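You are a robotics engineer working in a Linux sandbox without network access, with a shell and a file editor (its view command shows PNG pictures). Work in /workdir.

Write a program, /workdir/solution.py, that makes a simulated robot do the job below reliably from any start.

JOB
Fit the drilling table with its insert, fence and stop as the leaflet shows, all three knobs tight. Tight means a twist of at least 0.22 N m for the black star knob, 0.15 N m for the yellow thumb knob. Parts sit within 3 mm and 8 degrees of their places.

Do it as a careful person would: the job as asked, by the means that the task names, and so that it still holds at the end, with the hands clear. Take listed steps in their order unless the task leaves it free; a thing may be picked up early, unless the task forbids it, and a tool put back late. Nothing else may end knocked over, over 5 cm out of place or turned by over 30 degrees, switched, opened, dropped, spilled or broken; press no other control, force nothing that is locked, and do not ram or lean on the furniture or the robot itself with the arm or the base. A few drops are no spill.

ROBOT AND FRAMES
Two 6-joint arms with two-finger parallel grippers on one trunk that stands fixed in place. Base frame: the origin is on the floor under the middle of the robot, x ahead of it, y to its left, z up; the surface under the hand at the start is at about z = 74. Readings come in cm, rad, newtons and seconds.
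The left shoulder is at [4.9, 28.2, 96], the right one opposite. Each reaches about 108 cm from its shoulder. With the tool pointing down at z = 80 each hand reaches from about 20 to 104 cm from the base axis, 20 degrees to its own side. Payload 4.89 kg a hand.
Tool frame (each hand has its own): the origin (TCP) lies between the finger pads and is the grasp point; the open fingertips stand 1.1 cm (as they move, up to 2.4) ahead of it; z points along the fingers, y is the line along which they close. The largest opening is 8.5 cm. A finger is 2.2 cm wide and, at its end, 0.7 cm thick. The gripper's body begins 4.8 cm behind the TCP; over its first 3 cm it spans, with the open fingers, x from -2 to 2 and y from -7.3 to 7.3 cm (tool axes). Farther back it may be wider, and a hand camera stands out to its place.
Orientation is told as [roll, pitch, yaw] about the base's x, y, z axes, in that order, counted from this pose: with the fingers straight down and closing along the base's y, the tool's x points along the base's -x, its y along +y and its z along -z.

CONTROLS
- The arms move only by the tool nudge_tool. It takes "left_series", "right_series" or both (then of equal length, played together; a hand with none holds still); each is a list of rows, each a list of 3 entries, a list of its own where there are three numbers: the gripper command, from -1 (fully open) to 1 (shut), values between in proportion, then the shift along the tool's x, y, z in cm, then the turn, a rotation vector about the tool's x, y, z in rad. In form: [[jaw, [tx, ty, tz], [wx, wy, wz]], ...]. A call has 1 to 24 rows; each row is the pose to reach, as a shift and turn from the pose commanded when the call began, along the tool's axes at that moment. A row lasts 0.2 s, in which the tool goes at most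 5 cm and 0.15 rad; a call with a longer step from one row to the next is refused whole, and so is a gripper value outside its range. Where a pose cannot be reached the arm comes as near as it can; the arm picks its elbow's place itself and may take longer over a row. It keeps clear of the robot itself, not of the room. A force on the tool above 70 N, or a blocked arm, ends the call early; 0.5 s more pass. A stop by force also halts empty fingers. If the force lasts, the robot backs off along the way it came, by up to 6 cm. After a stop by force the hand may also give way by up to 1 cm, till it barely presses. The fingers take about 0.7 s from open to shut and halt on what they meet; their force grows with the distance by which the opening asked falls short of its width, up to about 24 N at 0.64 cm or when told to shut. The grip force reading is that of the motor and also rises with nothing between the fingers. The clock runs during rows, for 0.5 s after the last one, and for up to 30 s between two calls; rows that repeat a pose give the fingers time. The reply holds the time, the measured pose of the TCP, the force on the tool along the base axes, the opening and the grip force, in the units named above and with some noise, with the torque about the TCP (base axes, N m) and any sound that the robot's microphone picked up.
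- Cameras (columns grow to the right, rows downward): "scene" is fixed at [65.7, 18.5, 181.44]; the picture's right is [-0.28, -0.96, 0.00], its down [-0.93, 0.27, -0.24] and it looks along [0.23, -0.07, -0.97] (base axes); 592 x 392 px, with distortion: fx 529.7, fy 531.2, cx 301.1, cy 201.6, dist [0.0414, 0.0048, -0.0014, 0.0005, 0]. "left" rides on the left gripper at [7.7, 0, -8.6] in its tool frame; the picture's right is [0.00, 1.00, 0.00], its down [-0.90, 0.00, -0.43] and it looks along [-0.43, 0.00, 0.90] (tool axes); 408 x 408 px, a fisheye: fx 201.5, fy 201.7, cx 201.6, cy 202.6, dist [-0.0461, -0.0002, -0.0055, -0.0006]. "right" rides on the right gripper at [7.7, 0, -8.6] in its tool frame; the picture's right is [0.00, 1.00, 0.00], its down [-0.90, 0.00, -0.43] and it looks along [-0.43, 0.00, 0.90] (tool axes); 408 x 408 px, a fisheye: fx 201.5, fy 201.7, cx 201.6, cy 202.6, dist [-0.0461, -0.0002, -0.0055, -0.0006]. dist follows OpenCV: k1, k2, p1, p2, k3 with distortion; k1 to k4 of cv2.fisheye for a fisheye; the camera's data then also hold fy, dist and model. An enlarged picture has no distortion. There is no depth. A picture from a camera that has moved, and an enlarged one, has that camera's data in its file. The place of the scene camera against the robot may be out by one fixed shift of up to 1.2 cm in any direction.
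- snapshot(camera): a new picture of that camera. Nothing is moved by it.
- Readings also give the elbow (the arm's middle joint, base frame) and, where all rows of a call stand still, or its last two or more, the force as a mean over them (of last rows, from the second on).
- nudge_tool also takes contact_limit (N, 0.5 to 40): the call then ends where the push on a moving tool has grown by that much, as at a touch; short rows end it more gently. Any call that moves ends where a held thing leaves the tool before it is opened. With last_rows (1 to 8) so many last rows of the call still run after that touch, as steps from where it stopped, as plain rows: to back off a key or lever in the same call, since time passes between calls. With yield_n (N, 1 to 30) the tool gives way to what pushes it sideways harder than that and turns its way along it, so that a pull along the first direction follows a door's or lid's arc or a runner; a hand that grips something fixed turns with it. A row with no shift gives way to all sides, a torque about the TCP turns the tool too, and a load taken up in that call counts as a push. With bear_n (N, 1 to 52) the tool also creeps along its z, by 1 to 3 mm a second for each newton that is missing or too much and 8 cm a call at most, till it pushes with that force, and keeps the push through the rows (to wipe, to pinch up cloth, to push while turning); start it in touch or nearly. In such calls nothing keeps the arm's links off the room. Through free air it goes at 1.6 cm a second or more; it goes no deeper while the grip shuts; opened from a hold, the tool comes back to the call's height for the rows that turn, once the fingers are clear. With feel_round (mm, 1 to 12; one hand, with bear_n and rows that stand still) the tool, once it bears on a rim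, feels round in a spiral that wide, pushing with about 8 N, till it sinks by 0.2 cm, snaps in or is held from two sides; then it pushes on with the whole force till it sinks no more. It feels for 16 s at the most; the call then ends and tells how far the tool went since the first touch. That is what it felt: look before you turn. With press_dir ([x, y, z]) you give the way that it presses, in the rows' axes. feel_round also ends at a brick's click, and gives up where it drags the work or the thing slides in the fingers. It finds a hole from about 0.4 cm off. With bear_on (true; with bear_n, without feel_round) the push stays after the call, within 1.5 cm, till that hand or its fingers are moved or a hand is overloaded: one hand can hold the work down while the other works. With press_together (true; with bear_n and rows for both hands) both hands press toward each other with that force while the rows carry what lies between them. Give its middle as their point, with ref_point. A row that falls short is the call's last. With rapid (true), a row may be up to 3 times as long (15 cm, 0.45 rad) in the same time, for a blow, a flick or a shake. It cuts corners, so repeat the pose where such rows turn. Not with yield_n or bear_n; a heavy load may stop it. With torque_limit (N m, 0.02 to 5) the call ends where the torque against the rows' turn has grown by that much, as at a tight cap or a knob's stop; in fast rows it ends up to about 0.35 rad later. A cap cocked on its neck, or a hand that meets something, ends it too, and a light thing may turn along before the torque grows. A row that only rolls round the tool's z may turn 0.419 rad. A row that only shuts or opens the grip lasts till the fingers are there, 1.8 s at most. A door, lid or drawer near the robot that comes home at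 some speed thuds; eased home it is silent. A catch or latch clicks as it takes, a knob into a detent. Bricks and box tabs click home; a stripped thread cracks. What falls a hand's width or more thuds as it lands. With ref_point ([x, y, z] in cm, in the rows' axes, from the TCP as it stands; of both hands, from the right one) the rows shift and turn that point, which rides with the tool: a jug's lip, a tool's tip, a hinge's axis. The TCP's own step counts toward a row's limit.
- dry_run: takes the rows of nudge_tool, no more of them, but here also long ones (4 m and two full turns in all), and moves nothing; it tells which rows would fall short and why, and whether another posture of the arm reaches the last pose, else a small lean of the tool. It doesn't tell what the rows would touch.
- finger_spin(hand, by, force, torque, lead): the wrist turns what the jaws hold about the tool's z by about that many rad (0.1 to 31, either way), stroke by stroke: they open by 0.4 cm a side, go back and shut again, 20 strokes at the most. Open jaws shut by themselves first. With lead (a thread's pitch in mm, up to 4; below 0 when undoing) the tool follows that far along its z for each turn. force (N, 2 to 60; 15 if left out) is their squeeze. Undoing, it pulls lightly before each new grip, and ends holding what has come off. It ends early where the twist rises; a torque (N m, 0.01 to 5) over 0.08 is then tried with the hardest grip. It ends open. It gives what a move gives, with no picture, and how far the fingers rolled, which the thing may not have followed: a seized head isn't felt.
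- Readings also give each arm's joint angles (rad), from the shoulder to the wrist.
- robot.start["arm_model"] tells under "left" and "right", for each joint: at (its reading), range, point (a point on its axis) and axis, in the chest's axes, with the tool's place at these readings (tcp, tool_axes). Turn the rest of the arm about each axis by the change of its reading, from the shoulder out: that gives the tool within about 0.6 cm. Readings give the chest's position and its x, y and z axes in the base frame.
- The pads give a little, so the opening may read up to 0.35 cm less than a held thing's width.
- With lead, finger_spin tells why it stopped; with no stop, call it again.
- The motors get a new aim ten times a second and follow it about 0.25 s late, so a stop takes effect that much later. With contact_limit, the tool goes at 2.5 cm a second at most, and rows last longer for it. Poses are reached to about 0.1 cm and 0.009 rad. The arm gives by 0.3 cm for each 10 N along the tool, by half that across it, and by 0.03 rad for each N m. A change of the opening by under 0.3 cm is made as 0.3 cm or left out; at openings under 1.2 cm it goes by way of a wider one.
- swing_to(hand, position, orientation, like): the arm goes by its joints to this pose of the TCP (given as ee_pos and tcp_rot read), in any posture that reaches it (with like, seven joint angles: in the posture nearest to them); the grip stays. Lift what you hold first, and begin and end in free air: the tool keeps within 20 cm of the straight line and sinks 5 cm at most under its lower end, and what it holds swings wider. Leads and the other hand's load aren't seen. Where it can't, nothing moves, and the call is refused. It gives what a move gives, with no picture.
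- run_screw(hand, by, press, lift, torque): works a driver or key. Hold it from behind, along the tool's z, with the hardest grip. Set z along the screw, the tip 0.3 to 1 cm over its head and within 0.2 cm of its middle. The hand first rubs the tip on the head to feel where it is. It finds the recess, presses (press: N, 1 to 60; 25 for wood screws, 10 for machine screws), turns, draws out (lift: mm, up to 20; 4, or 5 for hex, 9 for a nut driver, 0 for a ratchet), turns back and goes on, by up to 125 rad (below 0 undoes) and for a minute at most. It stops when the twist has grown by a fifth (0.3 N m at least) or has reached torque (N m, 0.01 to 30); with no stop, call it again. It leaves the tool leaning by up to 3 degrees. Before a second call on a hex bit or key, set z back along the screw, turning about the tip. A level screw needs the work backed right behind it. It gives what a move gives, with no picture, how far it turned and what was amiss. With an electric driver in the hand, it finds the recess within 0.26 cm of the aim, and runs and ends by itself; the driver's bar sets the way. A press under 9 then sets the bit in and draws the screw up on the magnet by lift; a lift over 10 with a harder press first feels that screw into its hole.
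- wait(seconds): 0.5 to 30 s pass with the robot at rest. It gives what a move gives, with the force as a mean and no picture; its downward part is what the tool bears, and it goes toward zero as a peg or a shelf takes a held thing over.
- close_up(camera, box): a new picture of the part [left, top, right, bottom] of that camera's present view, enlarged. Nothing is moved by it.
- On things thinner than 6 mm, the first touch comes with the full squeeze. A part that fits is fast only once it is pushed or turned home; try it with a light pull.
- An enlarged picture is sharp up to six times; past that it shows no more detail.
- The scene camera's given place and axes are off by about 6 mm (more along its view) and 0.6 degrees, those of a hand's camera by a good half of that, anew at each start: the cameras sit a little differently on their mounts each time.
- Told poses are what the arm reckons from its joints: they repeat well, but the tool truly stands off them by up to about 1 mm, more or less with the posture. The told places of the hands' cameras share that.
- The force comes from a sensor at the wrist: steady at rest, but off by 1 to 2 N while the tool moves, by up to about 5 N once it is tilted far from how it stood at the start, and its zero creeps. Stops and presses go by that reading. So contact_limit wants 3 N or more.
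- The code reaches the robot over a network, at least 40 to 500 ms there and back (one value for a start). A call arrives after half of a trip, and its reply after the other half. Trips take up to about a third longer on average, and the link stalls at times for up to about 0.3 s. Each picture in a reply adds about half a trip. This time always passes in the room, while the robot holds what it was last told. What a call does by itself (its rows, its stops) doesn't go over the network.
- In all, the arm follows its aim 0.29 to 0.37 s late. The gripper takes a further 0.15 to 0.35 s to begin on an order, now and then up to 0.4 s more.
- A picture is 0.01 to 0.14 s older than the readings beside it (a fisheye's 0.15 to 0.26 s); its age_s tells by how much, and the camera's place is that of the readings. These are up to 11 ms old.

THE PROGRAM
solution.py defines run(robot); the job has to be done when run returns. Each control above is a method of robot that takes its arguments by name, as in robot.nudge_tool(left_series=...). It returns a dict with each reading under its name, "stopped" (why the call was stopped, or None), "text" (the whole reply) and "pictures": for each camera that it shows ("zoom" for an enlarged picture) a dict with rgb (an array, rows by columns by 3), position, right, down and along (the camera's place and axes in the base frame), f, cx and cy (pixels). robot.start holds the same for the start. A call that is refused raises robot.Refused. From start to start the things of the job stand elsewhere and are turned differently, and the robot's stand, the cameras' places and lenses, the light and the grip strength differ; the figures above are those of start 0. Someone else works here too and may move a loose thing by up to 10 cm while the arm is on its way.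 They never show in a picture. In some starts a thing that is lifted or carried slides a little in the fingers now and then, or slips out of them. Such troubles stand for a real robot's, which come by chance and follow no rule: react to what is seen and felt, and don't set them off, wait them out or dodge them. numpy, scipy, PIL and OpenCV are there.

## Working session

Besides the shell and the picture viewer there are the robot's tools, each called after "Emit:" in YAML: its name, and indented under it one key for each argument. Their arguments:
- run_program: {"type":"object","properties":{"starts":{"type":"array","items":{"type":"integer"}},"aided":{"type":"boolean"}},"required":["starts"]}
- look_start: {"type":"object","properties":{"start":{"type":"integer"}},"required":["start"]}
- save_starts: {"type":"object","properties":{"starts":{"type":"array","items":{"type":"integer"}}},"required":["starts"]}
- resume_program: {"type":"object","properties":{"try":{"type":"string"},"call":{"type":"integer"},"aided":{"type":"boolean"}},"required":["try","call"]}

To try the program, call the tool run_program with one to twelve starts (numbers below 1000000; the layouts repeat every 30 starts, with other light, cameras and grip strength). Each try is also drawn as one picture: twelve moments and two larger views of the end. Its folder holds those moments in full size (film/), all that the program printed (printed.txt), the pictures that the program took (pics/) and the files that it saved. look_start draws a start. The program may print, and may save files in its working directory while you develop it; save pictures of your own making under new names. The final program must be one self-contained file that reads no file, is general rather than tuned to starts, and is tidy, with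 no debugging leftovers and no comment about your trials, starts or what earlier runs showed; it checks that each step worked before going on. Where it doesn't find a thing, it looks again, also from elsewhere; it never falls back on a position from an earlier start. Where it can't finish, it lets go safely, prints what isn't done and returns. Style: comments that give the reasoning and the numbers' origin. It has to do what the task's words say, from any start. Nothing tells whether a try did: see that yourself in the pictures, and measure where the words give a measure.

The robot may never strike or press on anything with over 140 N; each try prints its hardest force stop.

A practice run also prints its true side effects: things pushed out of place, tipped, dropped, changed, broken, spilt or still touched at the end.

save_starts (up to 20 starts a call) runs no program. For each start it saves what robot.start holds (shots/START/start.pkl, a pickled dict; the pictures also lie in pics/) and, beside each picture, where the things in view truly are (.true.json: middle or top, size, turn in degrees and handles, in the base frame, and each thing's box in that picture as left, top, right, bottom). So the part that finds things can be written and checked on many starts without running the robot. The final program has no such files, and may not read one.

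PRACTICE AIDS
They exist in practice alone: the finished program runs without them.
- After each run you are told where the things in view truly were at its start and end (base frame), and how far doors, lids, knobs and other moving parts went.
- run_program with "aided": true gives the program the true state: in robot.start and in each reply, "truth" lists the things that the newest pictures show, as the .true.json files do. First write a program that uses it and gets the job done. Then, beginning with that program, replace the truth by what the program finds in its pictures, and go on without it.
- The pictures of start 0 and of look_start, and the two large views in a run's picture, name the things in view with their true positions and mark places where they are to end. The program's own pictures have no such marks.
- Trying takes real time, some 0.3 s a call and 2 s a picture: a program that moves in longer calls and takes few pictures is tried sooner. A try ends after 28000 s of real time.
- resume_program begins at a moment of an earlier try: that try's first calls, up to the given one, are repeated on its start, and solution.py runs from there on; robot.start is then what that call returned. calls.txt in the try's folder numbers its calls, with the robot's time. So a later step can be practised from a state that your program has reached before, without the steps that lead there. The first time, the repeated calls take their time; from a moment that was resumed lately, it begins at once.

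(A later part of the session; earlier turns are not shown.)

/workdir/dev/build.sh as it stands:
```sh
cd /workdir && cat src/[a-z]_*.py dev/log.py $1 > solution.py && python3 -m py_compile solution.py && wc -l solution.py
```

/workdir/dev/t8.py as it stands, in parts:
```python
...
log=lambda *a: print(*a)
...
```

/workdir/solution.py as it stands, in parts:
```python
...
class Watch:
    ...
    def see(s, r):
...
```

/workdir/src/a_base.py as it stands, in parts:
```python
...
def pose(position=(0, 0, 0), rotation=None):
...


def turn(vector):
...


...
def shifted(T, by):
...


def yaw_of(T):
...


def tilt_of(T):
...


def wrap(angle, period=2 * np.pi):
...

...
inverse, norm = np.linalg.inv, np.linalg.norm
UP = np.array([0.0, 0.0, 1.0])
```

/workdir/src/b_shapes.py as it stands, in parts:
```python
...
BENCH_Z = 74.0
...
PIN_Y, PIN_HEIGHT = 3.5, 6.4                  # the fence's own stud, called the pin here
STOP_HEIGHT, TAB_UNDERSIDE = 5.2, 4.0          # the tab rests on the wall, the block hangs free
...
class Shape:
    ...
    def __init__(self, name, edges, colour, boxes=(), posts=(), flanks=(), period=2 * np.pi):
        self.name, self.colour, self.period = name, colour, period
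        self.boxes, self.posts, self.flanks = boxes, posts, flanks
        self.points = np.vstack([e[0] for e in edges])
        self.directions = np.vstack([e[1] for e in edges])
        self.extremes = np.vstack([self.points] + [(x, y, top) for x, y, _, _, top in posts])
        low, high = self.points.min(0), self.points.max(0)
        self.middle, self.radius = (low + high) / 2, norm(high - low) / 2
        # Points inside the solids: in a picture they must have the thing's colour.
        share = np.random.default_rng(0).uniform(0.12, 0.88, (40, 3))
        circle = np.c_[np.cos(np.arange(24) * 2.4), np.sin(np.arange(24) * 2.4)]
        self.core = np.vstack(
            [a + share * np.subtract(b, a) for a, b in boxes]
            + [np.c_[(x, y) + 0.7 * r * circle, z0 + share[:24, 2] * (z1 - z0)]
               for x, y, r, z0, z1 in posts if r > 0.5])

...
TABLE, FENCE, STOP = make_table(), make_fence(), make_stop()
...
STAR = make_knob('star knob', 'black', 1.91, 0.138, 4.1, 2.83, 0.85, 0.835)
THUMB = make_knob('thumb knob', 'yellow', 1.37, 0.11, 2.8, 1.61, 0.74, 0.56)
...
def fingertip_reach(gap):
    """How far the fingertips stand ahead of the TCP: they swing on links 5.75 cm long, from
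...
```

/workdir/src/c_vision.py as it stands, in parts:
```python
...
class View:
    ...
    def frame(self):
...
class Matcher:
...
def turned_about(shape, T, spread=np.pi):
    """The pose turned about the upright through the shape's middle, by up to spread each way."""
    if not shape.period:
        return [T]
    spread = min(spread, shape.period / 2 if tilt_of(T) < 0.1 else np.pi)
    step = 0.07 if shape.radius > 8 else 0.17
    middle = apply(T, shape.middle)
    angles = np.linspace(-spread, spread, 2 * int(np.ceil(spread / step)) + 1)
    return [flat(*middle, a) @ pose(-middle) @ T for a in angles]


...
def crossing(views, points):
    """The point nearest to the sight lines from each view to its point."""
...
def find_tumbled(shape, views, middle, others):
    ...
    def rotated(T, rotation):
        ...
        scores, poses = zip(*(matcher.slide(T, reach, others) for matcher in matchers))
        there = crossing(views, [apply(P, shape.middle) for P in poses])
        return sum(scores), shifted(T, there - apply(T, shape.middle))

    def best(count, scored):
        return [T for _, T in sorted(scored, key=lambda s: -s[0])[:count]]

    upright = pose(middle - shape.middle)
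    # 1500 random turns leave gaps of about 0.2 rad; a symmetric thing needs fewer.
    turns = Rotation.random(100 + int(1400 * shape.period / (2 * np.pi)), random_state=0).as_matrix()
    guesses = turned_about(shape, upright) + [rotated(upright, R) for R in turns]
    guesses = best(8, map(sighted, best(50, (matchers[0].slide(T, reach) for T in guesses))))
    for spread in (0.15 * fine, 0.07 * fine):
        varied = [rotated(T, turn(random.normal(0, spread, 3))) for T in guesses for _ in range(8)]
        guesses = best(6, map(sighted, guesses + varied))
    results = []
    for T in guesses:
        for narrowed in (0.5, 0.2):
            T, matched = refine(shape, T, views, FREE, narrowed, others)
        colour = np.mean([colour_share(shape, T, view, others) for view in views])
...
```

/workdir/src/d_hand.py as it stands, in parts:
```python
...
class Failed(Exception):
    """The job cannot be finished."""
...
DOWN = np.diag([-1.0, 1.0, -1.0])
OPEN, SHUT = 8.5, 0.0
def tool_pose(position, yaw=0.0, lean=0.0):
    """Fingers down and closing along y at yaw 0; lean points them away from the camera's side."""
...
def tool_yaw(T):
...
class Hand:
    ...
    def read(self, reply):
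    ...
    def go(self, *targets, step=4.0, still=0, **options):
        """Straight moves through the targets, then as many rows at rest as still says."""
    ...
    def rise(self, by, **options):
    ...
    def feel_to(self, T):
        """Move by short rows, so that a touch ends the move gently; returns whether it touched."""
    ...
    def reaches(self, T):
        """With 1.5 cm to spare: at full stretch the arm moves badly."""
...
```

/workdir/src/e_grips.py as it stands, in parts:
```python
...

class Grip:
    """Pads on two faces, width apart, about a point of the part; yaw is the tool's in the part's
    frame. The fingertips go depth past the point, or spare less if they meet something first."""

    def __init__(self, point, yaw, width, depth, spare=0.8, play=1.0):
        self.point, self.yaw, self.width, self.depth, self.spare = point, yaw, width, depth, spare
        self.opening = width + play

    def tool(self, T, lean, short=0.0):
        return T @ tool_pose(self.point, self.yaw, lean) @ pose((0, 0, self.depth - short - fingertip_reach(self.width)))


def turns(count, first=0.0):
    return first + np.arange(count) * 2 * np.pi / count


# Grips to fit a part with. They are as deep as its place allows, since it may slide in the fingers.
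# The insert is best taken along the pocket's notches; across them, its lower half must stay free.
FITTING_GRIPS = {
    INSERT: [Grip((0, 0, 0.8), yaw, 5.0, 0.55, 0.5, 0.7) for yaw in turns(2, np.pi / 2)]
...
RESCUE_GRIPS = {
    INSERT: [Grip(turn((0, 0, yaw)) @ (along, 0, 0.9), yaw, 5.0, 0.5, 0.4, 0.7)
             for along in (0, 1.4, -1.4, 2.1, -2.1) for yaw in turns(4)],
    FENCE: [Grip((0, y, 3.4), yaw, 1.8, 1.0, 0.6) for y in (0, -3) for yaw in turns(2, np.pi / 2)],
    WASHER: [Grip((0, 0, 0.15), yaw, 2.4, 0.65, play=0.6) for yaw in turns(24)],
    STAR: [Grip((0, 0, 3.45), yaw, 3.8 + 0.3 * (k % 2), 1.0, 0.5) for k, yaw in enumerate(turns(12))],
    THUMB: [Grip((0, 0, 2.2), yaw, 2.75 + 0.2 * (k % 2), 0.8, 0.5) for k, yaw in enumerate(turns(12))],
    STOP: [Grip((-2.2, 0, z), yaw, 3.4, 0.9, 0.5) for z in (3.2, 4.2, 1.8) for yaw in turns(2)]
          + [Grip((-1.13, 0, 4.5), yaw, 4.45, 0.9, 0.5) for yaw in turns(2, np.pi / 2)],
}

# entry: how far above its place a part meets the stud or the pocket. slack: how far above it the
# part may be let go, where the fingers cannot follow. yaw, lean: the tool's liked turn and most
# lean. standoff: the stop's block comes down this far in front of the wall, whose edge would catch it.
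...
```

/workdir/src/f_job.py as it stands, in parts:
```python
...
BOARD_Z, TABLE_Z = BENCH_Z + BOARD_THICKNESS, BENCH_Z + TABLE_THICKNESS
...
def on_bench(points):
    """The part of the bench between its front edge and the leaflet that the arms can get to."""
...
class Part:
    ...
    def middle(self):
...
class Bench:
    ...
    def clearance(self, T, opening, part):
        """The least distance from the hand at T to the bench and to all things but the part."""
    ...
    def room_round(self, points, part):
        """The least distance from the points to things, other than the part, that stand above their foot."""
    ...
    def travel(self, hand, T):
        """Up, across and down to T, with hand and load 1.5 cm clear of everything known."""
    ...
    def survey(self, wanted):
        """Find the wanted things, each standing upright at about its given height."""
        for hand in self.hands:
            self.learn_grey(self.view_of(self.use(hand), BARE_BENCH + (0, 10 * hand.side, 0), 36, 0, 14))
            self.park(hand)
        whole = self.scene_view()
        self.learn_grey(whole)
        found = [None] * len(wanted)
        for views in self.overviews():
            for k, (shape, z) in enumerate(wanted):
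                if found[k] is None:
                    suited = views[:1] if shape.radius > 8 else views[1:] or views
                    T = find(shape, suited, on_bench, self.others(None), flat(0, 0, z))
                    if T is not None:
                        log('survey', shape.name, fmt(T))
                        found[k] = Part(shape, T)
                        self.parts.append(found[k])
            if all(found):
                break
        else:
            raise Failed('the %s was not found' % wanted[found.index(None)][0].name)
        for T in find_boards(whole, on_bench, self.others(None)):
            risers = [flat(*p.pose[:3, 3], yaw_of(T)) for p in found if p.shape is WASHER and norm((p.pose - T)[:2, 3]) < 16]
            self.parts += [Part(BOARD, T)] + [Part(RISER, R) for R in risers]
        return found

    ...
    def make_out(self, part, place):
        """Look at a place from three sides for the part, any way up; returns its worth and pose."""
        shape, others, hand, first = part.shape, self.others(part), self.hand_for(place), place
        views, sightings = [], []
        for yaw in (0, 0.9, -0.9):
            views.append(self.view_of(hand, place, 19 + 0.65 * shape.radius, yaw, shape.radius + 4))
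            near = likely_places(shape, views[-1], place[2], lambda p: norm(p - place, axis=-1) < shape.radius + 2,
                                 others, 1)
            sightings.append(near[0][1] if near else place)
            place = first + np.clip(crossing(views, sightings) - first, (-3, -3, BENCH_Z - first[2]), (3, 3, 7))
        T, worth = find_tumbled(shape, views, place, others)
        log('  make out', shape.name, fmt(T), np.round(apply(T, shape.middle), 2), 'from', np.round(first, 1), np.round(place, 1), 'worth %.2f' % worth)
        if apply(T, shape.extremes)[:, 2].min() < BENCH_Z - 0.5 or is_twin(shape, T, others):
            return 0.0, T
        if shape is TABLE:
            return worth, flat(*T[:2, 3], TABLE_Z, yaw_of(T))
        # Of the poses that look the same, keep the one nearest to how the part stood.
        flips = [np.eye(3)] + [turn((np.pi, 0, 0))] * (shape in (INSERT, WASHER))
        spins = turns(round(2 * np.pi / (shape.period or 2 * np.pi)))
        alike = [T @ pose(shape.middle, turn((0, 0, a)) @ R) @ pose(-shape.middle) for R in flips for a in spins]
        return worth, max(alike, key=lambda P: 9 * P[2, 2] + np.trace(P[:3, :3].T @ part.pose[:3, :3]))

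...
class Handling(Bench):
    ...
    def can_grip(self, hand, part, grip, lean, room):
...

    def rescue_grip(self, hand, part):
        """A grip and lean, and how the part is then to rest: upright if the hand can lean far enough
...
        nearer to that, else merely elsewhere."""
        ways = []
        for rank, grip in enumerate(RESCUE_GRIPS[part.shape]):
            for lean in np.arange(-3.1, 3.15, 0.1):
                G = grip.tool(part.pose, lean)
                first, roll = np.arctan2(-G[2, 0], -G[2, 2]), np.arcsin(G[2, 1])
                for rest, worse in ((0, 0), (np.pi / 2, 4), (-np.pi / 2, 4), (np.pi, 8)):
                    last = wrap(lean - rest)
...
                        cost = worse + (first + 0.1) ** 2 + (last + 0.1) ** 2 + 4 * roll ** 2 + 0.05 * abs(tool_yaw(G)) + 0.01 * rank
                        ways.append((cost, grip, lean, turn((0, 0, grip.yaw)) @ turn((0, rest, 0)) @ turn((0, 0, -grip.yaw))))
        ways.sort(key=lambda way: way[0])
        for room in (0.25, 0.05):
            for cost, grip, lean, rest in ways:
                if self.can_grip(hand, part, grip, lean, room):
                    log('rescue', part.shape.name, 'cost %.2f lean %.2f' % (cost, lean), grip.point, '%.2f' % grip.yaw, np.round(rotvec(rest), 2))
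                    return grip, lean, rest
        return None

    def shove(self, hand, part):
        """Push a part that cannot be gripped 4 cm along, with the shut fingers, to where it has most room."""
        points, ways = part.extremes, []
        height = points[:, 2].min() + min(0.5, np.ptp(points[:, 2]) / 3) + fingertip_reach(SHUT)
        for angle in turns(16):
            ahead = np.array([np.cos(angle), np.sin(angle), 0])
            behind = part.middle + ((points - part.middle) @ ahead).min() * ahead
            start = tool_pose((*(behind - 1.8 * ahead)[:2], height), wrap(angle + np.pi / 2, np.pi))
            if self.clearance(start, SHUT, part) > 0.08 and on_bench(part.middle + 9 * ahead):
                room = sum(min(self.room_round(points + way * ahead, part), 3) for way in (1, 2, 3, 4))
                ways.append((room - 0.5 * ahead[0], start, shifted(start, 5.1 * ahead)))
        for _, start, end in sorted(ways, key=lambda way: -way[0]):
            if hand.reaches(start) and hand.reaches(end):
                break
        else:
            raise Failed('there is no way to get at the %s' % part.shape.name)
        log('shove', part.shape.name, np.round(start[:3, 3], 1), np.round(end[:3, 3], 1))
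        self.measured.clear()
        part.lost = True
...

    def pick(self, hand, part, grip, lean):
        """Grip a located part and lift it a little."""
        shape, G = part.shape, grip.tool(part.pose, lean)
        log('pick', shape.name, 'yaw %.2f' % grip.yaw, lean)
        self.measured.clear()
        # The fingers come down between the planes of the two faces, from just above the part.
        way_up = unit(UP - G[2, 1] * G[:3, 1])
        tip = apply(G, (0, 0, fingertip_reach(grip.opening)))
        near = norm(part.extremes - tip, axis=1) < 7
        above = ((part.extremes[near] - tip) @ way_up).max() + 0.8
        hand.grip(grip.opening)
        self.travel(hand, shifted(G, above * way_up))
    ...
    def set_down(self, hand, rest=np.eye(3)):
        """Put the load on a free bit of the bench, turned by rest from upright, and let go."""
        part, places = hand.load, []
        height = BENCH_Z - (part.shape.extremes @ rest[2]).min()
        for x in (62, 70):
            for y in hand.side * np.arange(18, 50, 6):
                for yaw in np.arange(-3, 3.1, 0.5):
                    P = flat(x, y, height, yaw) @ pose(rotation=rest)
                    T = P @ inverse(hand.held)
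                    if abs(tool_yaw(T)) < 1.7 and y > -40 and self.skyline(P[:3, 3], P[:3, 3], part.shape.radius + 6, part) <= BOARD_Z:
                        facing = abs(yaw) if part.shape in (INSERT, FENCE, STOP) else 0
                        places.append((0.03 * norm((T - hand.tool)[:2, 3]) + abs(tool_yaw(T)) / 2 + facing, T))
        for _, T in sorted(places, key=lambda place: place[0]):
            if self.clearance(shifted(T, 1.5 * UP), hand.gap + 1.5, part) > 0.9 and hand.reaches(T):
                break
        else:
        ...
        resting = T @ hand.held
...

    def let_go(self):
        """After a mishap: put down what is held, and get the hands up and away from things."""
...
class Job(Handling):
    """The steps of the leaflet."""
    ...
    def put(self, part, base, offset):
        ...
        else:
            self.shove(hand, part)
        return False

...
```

View /tmp/m.png

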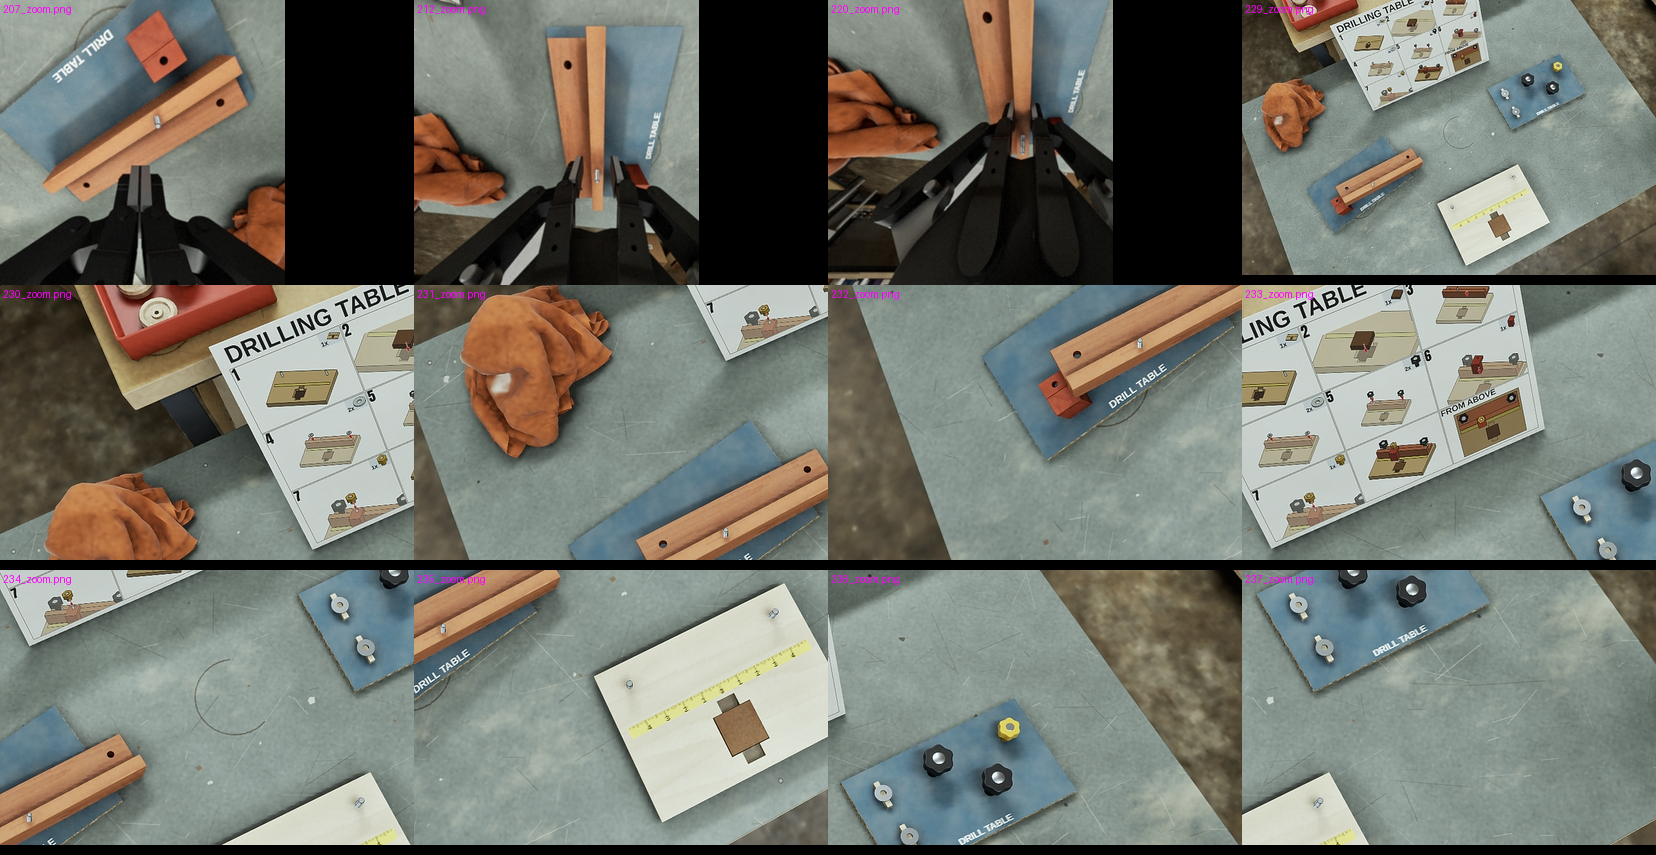

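```bash
cd /workdir && cat > dev/ed.py <<'E'
V,H,G,J,A,B='src/c_vision.py','src/d_hand.py','src/e_grips.py','src/f_job.py','src/a_base.py','src/b_shapes.py'
def sub(f,a,b):
    s=open(f).read(); assert s.count(a)==1,(f,s.count(a),a); open(f,'w').write(s.replace(a,b))
def cut(f,a,b,new):
    s=open(f).read(); i=s.index(a); j=s.index(b,i+1) if b else len(s); open(f,'w').write(s[:i]+new+s[j:])
E
python3 - <<'E'
exec(open('/workdir/dev/ed.py').read())
sub(V,'''    # 1500 random turns leave gaps of about 0.2 rad; a symmetric thing needs fewer.
    turns = Rotation.random(100 + int(1400 * shape.period / (2 * np.pi)), random_state=0).as_matrix()
    guesses = turned_about(shape, upright) + [rotated(upright, R) for R in turns]
''','''    if shape.large:                              # it does not tumble, but may be propped on something
        tries = Rotation.from_euler('xyz', random.uniform(-1, 1, (2000, 3)) * (0.35, 0.35, np.pi))
    else:                                        # 1500 turns leave gaps of 0.2 rad; symmetry needs fewer
        tries = Rotation.random(100 + int(1400 * shape.period / (2 * np.pi)), random_state=0)
    guesses = turned_about(shape, upright) + [rotated(upright, R) for R in tries.as_matrix()]
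''')
sub(B,"norm(high - low) / 2\n","norm(high - low) / 2\n        self.large = self.radius > 8\n")
sub(V,"0.07 if shape.radius > 8 else","0.07 if shape.large else")
sub(J,"views[:1] if shape.radius > 8 else","views[:1] if shape.large else")
sub(J,'''            place = first + np.clip(crossing(views, sightings) - first, (-3, -3, BENCH_Z - first[2]), (3, 3, 7))
''','''            place = np.clip(crossing(views, sightings), first - shape.radius - 1, first + shape.radius + 1)
            place[2] = np.clip(place[2], BENCH_Z + 0.3 * shape.middle[2], TABLE_Z + PIN_HEIGHT)
''')
cut(G,"class Grip:","def turns(",'''class Grip:
    """Pads on two faces, width apart, about a point of the part; yaw and roll are the tool's in the
    part's frame. The fingertips go depth past the point, or spare less if they meet something first."""

    def __init__(self, point, yaw, width, depth, spare=0.8, play=1.0, roll=0.0):
        self.frame = pose(point, turn((roll, 0, 0))) @ tool_pose((0, 0, 0), yaw)
        self.width, self.opening, self.depth, self.spare = width, width + play, depth, spare

    def tool(self, T, lean, short=0.0):
        ahead = self.depth - short - fingertip_reach(self.width)
        return T @ self.frame @ pose(rotation=turn((0, -lean, 0))) @ pose((0, 0, ahead))


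def endwise(point, length):
    """Grips on the top and the bottom of a part that lies on its side."""
    return [Grip(point, 0, length, 0.8, 0.5, roll=roll) for roll in (np.pi / 2, -np.pi / 2)]


''')
cut(G,"    STAR: [Grip((0, 0, 3.45), yaw, 3.8 + 0.3","}\n",'''    STAR: [Grip((0, 0, 3.45), yaw, 3.8 + 0.3 * (k % 2), 1.0, 0.5) for k, yaw in enumerate(turns(12))]
          + endwise((0, 0, STAR.height / 2), STAR.height),
    THUMB: [Grip((0, 0, 2.2), yaw, 2.75 + 0.2 * (k % 2), 0.8, 0.5) for k, yaw in enumerate(turns(12))]
           + endwise((0, 0, THUMB.height / 2), THUMB.height),
    STOP: [Grip((-2.2, 0, z), yaw, 3.4, 0.9, 0.5) for z in (3.2, 4.2, 1.8) for yaw in turns(2)]
          + [Grip((-1.13, 0, 4.5), yaw, 4.45, 0.9, 0.5) for yaw in turns(2, np.pi / 2)]
          + endwise((-2.1, 0, STOP_HEIGHT / 2), STOP_HEIGHT),
''')
cut(J,"    def rescue_grip(","    def pick(",'''    def rescue_grip(self, hand, part):
        """A grip and lean, and how the part is then to rest: upright if the hand can lean far enough
        about the closing line (1.15 rad away from its camera, 0.7 towards it), else a quarter turn
        nearer to that, else merely elsewhere."""
        ways = []
        for (rank, grip), lean in product(enumerate(RESCUE_GRIPS[part.shape]), np.arange(-3.1, 3.15, 0.1)):
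            G = grip.tool(part.pose, lean)
            first, roll = np.arctan2(-G[2, 0], -G[2, 2]), np.arcsin(G[2, 1])
            for angle in turns(4):
                last, rest = wrap(lean - angle), DOWN @ turn((0, angle, 0)) @ grip.frame[:3, :3].T
                if -1.15 < min(first, last) and max(first, last) < 0.7 and abs(roll) < 0.8:
                    strain = (first + 0.1) ** 2 + (last + 0.1) ** 2 + 4 * roll ** 2 + 0.05 * abs(tool_yaw(G))
                    ways.append((4 * (1 - rest[2, 2]) + strain + 0.01 * rank, grip, lean, rest))
        for room, (cost, grip, lean, rest) in product((0.25, 0.05), sorted(ways, key=lambda way: way[0])):
            if self.can_grip(hand, part, grip, lean, room):
                log('rescue', part.shape.name, 'cost %.2f lean %.2f' % (cost, lean), RESCUE_GRIPS[part.shape].index(grip), 'to tilt %.2f' % tilt_of(rest))
                return grip, lean, rest
        return None

    def drag(self, hand, part):
        """Bear on a part that cannot be gripped with the shut fingertips, and drag it 4 cm to where it
        has most room."""
        points, ways = part.extremes, []
        top = points[points[:, 2] > points[:, 2].max() - 0.25].mean(0) + fingertip_reach(SHUT) * UP
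        for angle in turns(16):
            ahead = turn((0, 0, angle))[:, 0]
            if on_bench(part.middle + 9 * ahead):
                room = sum(min(self.room_round(points + way * ahead, part), 4) for way in (1, 2, 3, 4))
                ways += [(room - 0.5 * ahead[0] - lead, tool_pose(top + lead * ahead, yaw), 4 * ahead)
                         for lead in (0, 0.7) for yaw in (0, 0.8, -0.8, 1.6, -1.6)]
        for _, T, way in sorted(ways, key=lambda way: -way[0]):
            if all(self.clearance(P, SHUT, part) > 0.1 and hand.reaches(P) for P in (T, shifted(T, way))):
                break
        else:
            raise Failed('there is no way to get at the %s' % part.shape.name)
        log('drag', part.shape.name, np.round(T[:3, 3], 1), np.round(way, 1))
        self.measured.clear()
        part.lost = True
        hand.grip(SHUT)
        self.travel(hand, shifted(T, UP))
        if hand.feel_to(shifted(T, -0.7 * UP)):
            hand.go(shifted(hand.aim, way), step=0.3, bear_n=5)
        hand.rise(6)

''')
sub(J,"self.shove(hand, part)","self.drag(hand, part)")
sub(J,"log('pick', shape.name, 'yaw %.2f' % grip.yaw, lean)","log('pick', shape.name, 'yaw %.2f lean %.2f tilt %.2f' % (tool_yaw(G), lean, tilt_of(G) - np.pi))")
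sub(J,"facing = abs(yaw) if","facing = abs(yaw_of(P)) if")
E
cat > dev/stress.py <<'E'


# dev only: let parts go in mid-carry, to practise the recovery
SEED = 2
PLANS = [{'stop': 5}, {'star knob': 3}, {'thumb knob': 5}, {'insert': 5, 'fence': 2}, {'washer': 3}]
_state = {}
def _setup(start):
    if 'rng' not in _state:
        _state['rng'] = np.random.default_rng([SEED, int(abs(start['right_ee_pos'][0])*1000)])
        _state['plan'] = PLAN if PLAN else PLANS[_state['rng'].integers(len(PLANS))]
        print(_state['plan'])
PLAN = None
def STRESS(s, k):
    _setup(s.start); rng = _state['rng']
    for hand in s.job.hands:
        rows, part = k.get(hand.name+'_series'), hand.load
        if rows and part and _state.get('seating') and norm(rows[-1][1]) > 1:
            left = _state.setdefault(id(part), [_state['plan'].get(part.shape.name, 0)])
            _state['calls'] -= 1
            if left[0] > 0 and _state['calls'] == -1:
                left[0] -= 1
                at = rng.integers(len(rows)); at = max(0, at-2); jaw = max(-1., 1-(hand.gap+1.5)/4.25)
                rows = rows + rows[-1:]*6
                r = s.robot.nudge_tool(**{hand.name+'_series': rows[:at]+[[jaw]+row[1:] for row in rows[at:at+5]][:24-at]})
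                s.see(r)
                r = s.robot.nudge_tool(**{hand.name+'_series': [[jaw,[0,0,0],[0,0,0]]]*3}); s.n += 2
                log('DROP', part.shape.name, 'at', r[hand.name+'_ee_pos'])
                hand.opening = hand.gap+1.5
                return dict(r, stopped='the held thing left the tool')
_seat = Job.seat
def _seating(self, *a):
    _state['seating'], _state['calls'] = True, _state['rng'].choice([0, 1], p=[.75, .25])
    try: return _seat(self, *a)
    finally: _state['seating'] = False
Job.seat = _seating
Job.tighten = lambda self, *a: None
Job.push_back = lambda self, *a: None
NEEDS = {'insert': [], 'fence': ['insert'], 'washer': ['insert', 'fence'], 'star knob': ['insert', 'fence', 'washer'], 'stop': ['insert', 'fence'], 'thumb knob': ['insert', 'fence', 'stop']}
def _lenient(self, step, *a):
    if step.__name__ == 'fit' and not any(a[0].shape.name in NEEDS[n]+[n] for n in _state['plan']): return
    for _ in range(12):
        try:
            return step(*a)
        except (Retry, self.robot.Refused) as reason:
            if 'slipped' not in str(reason): print('Trying again:', reason)
            log('RETRY', reason); self.let_go()
    raise Failed('trying again did not help')
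Job.attempt = _lenient
E
plan(){ sh dev/build.sh dev/stress.py; sed -i "s/^PLAN = None/PLAN = $1/" solution.py; }; plan "{'stop': 4, 'thumb knob': 4}"; python3 dev/t8.py | head -3
```

```text
1569 solution.py
rescue star knob cost 4.22 lean -1.60 13 to tilt 1.57
[[-2.000e-01  9.800e-01 -5.000e-02  9.269e+01]
 [ 9.500e-01  2.000e-01  2.300e-01 -2.131e+01]
```

Emit:
run_program:
  starts: [34,35,36]
  aided: true

```text
start 34: the program ran to its end; ended at 1059 s after 692 calls; force stops 0; side effects: none; picture: runs/027_start34/film.png
truly, at the start (base frame, cm): drilling table middle [88.2, 7.2, 76.7], turned -89.0 degrees; drilling insert middle [84.8, 32.3, 75.6], turned -98.0 degrees; drilling fence middle [93.5, 38.1, 78.1], turned -98.0 degrees; fence stop middle [86.8, 46.1, 77.5], turned -98.0 degrees; fence washer middle [90.3, -12.9, 75.8], turned -93.0 degrees; fence washer middle [97.3, -13.3, 75.8], turned -93.0 degrees; black star knob middle [96.9, -21.3, 76.9], turned -93.0 degrees; black star knob middle [90.7, -26.5, 76.9], turned -93.0 degrees; yellow thumb knob middle [96.3, -32.8, 76.3], turned -93.0 degrees
truly, at the end (base frame, cm): drilling table middle [65.1, 6.9, 76.7], turned -89.0 degrees; drilling insert middle [61.1, 6.7, 75.8], turned -89.0 degrees; drilling fence middle [70.5, 6.9, 79.7], turned -89.0 degrees; fence stop middle [64.6, 36.2, 76.2], turned -82.0 degrees; fence washer middle [90.3, -12.9, 75.8], turned -93.0 degrees; fence washer middle [97.3, -13.3, 75.8], turned -93.0 degrees; black star knob middle [96.9, -21.3, 76.9], turned -93.0 degrees; black star knob middle [90.7, -26.5, 76.9], turned -93.0 degrees; yellow thumb knob middle [96.3, -32.8, 76.3], turned -93.0 degrees
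{'stop': 4, 'thumb knob': 4}
Stopped: the stop was not found again. Not done: stop, thumb knob, table back in its place.

start 35: the program ran to its end; ended at 1110 s after 823 calls; force stops 0; side effects: drill thumb on the floor; picture: runs/027_start35/film.png
truly, at the start (base frame, cm): drilling table middle [85.3, 7.7, 76.7], turned -87.0 degrees; drilling insert middle [88.7, 33.6, 75.6], turned -96.0 degrees; drilling fence middle [97.3, 39.7, 78.1], turned -96.0 degrees; fence stop middle [90.4, 47.5, 77.5], turned -96.0 degrees; fence washer middle [89.5, -12.5, 75.8], turned -90.0 degrees; fence washer middle [96.5, -12.5, 75.8], turned -90.0 degrees; black star knob middle [96.5, -20.5, 76.9], turned -90.0 degrees; black star knob middle [90.5, -26.0, 76.9], turned -90.0 degrees; yellow thumb knob middle [96.5, -32.0, 76.3], turned -90.0 degrees; knob board middle [93.0, -22.5, 74.8], turned -90.0 degrees
truly, at the end (base frame, cm): drilling table middle [65.2, 6.7, 76.7], turned -87.0 degrees; drilling insert middle [61.2, 6.4, 75.8], turned -87.0 degrees; drilling fence middle [70.6, 6.9, 79.7], turned -87.0 degrees; fence stop middle [67.0, 10.2, 79.3], turned -87.0 degrees; fence washer middle [89.5, -12.5, 75.8], turned -90.0 degrees; fence washer middle [96.5, -12.5, 75.8], turned -90.0 degrees; black star knob middle [96.5, -20.5, 76.9], turned -90.0 degrees; black star knob middle [90.5, -26.0, 76.9], turned -90.0 degrees; yellow thumb knob middle [53.8, -49.5, 1.4], turned -41.0 degrees
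{'stop': 4, 'thumb knob': 4}
Stopped: the thumb knob was not found again. Not done: thumb knob, table back in its place.

start 36: the program ran to its end; ended at 1011 s after 612 calls; force stops 0; side effects: none; picture: runs/027_start36/film.png
truly, at the start (base frame, cm): drilling table middle [88.9, 8.5, 76.7], turned -94.0 degrees; drilling insert middle [88.0, 32.0, 75.6], turned -89.0 degrees; drilling fence middle [95.7, 39.1, 78.1], turned -89.0 degrees; fence stop middle [87.9, 46.0, 77.5], turned -89.0 degrees; fence washer middle [89.5, -12.5, 75.8], turned -90.0 degrees; fence washer middle [96.5, -12.5, 75.8], turned -90.0 degrees; black star knob middle [96.5, -20.5, 76.9], turned -90.0 degrees; black star knob middle [90.5, -26.0, 76.9], turned -90.0 degrees; yellow thumb knob middle [96.5, -32.0, 76.3], turned -90.0 degrees; knob board middle [93.0, -22.5, 74.8], turned -90.0 degrees
truly, at the end (base frame, cm): drilling table middle [65.0, 10.0, 76.7], turned -94.0 degrees; drilling insert middle [61.0, 10.3, 75.8], turned -94.0 degrees; drilling fence middle [70.4, 9.6, 79.7], turned -94.0 degrees; fence stop middle [67.2, 13.4, 79.3], turned -94.0 degrees; fence washer middle [89.5, -12.5, 75.8], turned -90.0 degrees; fence washer middle [96.5, -12.5, 75.8], turned -90.0 degrees; black star knob middle [96.5, -20.5, 76.9], turned -90.0 degrees; black star knob middle [90.5, -26.0, 76.9], turned -90.0 degrees; yellow thumb knob middle [68.3, 13.3, 83.9], turned -119.0 degrees
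{'stop': 4, 'thumb knob': 4}
```

```bash
cd /workdir; cat > dev/story.sh <<'E'
# story.sh run : condensed account of the recoveries
grep -v '^    \(left\|right\)\|update\|twist\|find \|measure table\|aslant\|survey\|grey\|calib\|base matched\|hold \|  measure .*worth 0.[789]\|  measure .*worth 1\|  measure .*matched [01].[089]\|STOP.*left the tool\|pregrasp matched [01].[0789]\|down to -*0.0\|slipped out\|^PLACE\|  seek\|proud -*0.0' runs/$1/log.txt | awk '/TRUTH/{t[n++]=$0; next} {if($0 ~ /^DROP|make out/ && n) print t[n-1]; n=0; print}' | sed 's/\(make out [a-z ]*\)\[[^]]*\] yaw [^ ]*/\1/; s/ from \(\[[^]]*\]\) \[[^]]*\]/ from \1/' | cut -c1-130
E
for s in 34 35 36; do echo == $s; sh dev/story.sh 027_start$s | sed -n '/pick stop/,$p' | head -48; done
```

```text
== 34
pick stop yaw -0.14 lean 0.00 tilt -0.00
   TRUTH #184 fence stop [82.3, 38.5, 77.5] -96.0 0
DROP stop at [74.46, 26.58, 89.94]
  make out stop  tilt 0.003 [82.31 38.47 77.53] from [82.7 37.5 76.5] worth 0.95
pick stop yaw -0.10 lean 0.00 tilt -0.00
   TRUTH #235 fence stop [78.5, 44.8, 75.7] 100.0 90
DROP stop at [77.99, 32.98, 89.89]
  make out stop  tilt 1.594 [78.14 44.5  74.63] from [77.8 43.  76.5] worth 0.64
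  make out stop  tilt 1.565 [78.43 44.73 75.77] from [78.7 40.5 76.5] worth 0.94
rescue stop cost 1.35 lean -0.90 7 to tilt 0.00
pick stop yaw -1.07 lean -0.90 tilt -0.66
  set down [70.01 48.01 73.88] yaw 0.069 tilt 0.003 left -0.12
pick stop yaw 0.04 lean 0.00 tilt -0.00
   TRUTH #331 fence stop [61.2, 23.2, 76.2] -82.0 90
DROP stop at [65.05, 10.31, 89.97]
  make out stop  tilt 1.734 [61.05 23.24 74.2 ] from [61.7 21.5 76.5] worth 0.62
  make out stop  tilt 1.539 [61.16 23.24 74.23] from [64.  22.2 76.5] worth 0.76
  make out stop  tilt 1.576 [61.17 23.21 74.2 ] from [59.3 20.8 76.5] worth 0.84
  make out stop  tilt 1.557 [61.16 23.2  74.23] from [59.4 23.8 76.5] worth 0.82
  make out stop  tilt 1.567 [61.15 23.22 76.25] from [63.4 24.3 76.5] worth 0.93
rescue stop cost 4.16 lean -1.70 9 to tilt 1.57
pick stop yaw -1.43 lean -1.70 tilt -0.13
  set down [61.98 36.01 77.29] yaw 0.071 tilt 1.571 left -0.06
  make out stop  tilt 1.668 [59.47 35.89 74.21] from [59.9 34.  76.5] worth 0.69
  make out stop  tilt 1.738 [59.38 35.88 74.49] from [62.3 33.4 76.5] worth 0.73
  make out stop  tilt 1.569 [59.4  35.87 76.24] from [57.5 34.4 76.5] worth 0.93
rescue stop cost 1.23 lean -0.90 0 to tilt 0.00
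pick stop yaw 0.07 lean -0.90 tilt -0.67
  set down [62.04 36.03 74.09] yaw -0.000 tilt 0.003 left 0.09
pick stop yaw 0.00 lean 0.00 tilt -0.00
   TRUTH #544 fence stop [63.0, 18.5, 78.7] -111.0 90
DROP stop at [65.15, 10.22, 90.0]
  make out stop  tilt 1.580 [62.97 18.46 76.71] from [63.5 17.4 76.5] worth 0.81
rescue stop cost 4.02 lean 1.50 0 to tilt 1.57
pick stop yaw -0.38 lean 1.50 tilt -0.08
  set down [61.99 35.99 74.36] yaw 0.002 tilt 1.572 left -0.72
   TRUTH #600 fence stop [64.6, 36.2, 76.2] -82.0 90
  make out stop  tilt 1.570 [64.59 36.14 74.2 ] from [65.1 34.2 76.5] worth 0.87
  make out stop  tilt 1.571 [64.58 36.17 74.19] from [62.7 34.6 76.5] worth 0.84
  make out stop  tilt 1.565 [64.59 36.15 74.18] from [67.5 34.9 76.5] worth 0.85
  make out stop  tilt 1.568 [64.57 36.16 74.21] from [64.2 36.4 76.5] worth 0.85
  make out stop  tilt 1.566 [64.58 36.14 74.22] from [66.8 37.4 76.5] worth 0.85
== 35
pick stop yaw -0.11 lean 0.00 tilt -0.00
   TRUTH #176 fence stop [83.6, 21.8, 76.2] 120.0 90
DROP stop at [65.13, 10.12, 90.05]
  make out stop  tilt 1.569 [83.6  21.78 76.19] from [84.7 23.6 76.5] worth 0.95
rescue stop cost 4.04 lean 1.50 1 to tilt 1.57
pick stop yaw 0.52 lean 1.50 tilt -0.07
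  set down [70.   35.99 77.38] yaw 1.645 tilt 1.572 left 0.03
  make out stop  tilt 1.613 [70.2  33.53 74.07] from [71.4 34.7 76.5] worth 0.66
  make out stop  tilt 1.579 [71.06 33.8  73.53] from [69.1 33.4 76.5] worth 0.47
  make out stop  tilt 2.071 [70.15 33.36 74.37] from [70.5 37.1 76.5] worth 0.46
  make out stop  tilt 1.744 [70.63 33.76 73.05] from [70.9 30.6 76.5] worth 0.65
  make out stop  tilt 1.564 [70.15 33.44 76.21] from [68.9 35.6 76.5] worth 0.89
rescue stop cost 1.44 lean -1.10 4 to tilt 0.00
pick stop yaw 1.65 lean -1.10 tilt -0.46
  set down [70.   36.03 74.  ] yaw 0.001 tilt 0.003 left -0.00
pick stop yaw -0.00 lean 0.00 tilt -0.00
DROP stop at [66.96, 28.65, 89.94]
  make out stop  tilt 0.003 [68.95 36.1  76.61] from [70.2 38.2 76.5] worth 0.92
pick stop yaw -0.00 lean 0.00 tilt -0.00
   TRUTH #405 fence stop [65.1, 4.8, 78.2] -11.0 90
DROP stop at [65.18, 10.12, 85.94]
  make out stop  tilt 1.557 [65.1   4.82 78.21] from [65.6  6.7 76.5] worth 0.82
rescue stop cost 4.10 lean -0.10 9 to tilt 1.57
pick stop yaw -0.19 lean -0.10 tilt -0.10
  set down [62.01 29.98 75.64] yaw 0.003 tilt 1.570 left -0.05
  make out stop  tilt 1.571 [60.85 27.43 75.73] from [61.4 28.1 76.5] worth 0.79
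  make out stop  tilt 1.570 [60.87 27.42 75.7 ] from [60.8 30.6 76.5] worth 0.88
rescue stop cost 1.40 lean -1.00 6 to tilt 0.00
pick stop yaw 1.57 lean -1.00 tilt -0.57
  set down [61.96 30.   73.78] yaw -0.071 tilt 0.004 left -0.22
pick stop yaw -0.07 lean 0.00 tilt -0.00
   TRUTH #550 fence stop [65.8, 36.2, 75.7] 180.0 90
DROP stop at [64.26, 13.44, 89.88]
  make out stop  tilt 1.565 [65.89 36.21 75.68] from [66.4 38.4 76.5] worth 0.84
rescue stop cost 1.37 lean -0.90 7 to tilt 0.00
pick stop yaw -1.44 lean -0.90 tilt -0.67
  set down [70.02 41.97 73.73] yaw 0.065 tilt 0.001 left -0.27
pick stop yaw 0.03 lean 0.00 tilt -0.00
  lowered stop 0 left -0.07 [0.019 0.022]
pick thumb knob yaw 0.51 lean 0.00 tilt -0.00
   TRUTH #686 yellow thumb knob [104.5, -59.0, 25.3] 53.0 90
DROP thumb knob at [87.63, -18.95, 87.69]
   TRUTH #688 yellow thumb knob [53.8, -49.5, 1.4] -41.0 90
  make out thumb knob  tilt 2.459 [68.74 -4.4  70.87] from [68.2 -2.7 76.5] worth 0.13
  make out thumb knob  tilt 2.357 [66.02  5.74 78.29] from [67.5  8.6 76.5] worth 0.31
  make out thumb knob  tilt 1.100 [66.55 15.4  74.42] from [67.3 15.9 76.5] worth 0.00
  make out thumb knob  tilt 2.128 [67.32 -4.56 76.05] from [66.4 -4.7 76.5] worth 0.54
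  make out thumb knob  tilt 2.439 [67.11 -4.27 75.87] from [66.4 -1.7 76.5] worth 0.52
== 36
pick stop yaw 0.02 lean 0.00 tilt -0.00
   TRUTH #188 fence stop [88.0, 46.3, 77.5] -84.0 0
DROP stop at [80.32, 36.22, 89.94]
  make out stop  tilt 0.007 [88.04 46.26 77.53] from [87.2 44.9 76.5] worth 0.93
pick stop yaw 0.10 lean 0.00 tilt -0.01
   TRUTH #238 fence stop [88.5, 51.0, 76.6] -170.0 90
DROP stop at [82.52, 39.57, 89.93]
  make out stop  tilt 1.571 [88.49 50.99 76.62] from [87.2 50.1 76.5] worth 0.92
rescue stop cost 1.38 lean -0.90 7 to tilt 0.00
pick stop yaw -1.73 lean -0.90 tilt -0.66
  set down [70.05 48.02 73.83] yaw 0.073 tilt 0.002 left -0.17
pick stop yaw 0.08 lean 0.00 tilt -0.00
   TRUTH #325 fence stop [69.8, 28.6, 75.3] -76.0 63
DROP stop at [65.49, 13.46, 89.94]
  make out stop  tilt 1.088 [69.82 28.61 75.39] from [68.8 27.1 76.5] worth 0.92
rescue stop cost 0.62 lean 0.40 0 to tilt 0.00
pick stop yaw 0.25 lean 0.40 tilt -0.70
  set down [70.01 36.07 74.  ] yaw -0.004 tilt 0.002 left 0.00
pick stop yaw -0.00 lean 0.00 tilt -0.00
   TRUTH #407 fence stop [73.6, 30.7, 75.3] -58.0 63
DROP stop at [65.37, 13.49, 89.94]
  make out stop  tilt 1.106 [73.65 30.71 75.37] from [72.6 29.  76.5] worth 0.90
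rescue stop cost 0.64 lean 0.50 0 to tilt 0.00
pick stop yaw 0.55 lean 0.50 tilt -0.61
  set down [69.99 36.03 74.03] yaw 0.003 tilt 0.004 left 0.03
pick stop yaw 0.00 lean 0.00 tilt -0.00
  lowered stop 0 left 0.01 [0.001 0.056]
pick thumb knob yaw 0.52 lean 0.00 tilt -0.00
   TRUTH #539 yellow thumb knob [68.3, 13.3, 83.9] -119.0 0
DROP thumb knob at [68.16, 13.27, 87.43]
  make out thumb knob  tilt 2.559 [66.8   8.36 75.68] from [67.4 10.6 76.5] worth 0.47
  make out thumb knob  tilt 2.533 [67.76 19.79 75.26] from [65.6 15.5 76.5] worth 0.28
  make out thumb knob  tilt 1.508 [68.32 21.27 74.42] from [66.  19.4 76.5] worth 0.00
  make out thumb knob  tilt 0.008 [68.36 13.25 83.92] from [72.3 17.3 76.5] worth 0.89
```

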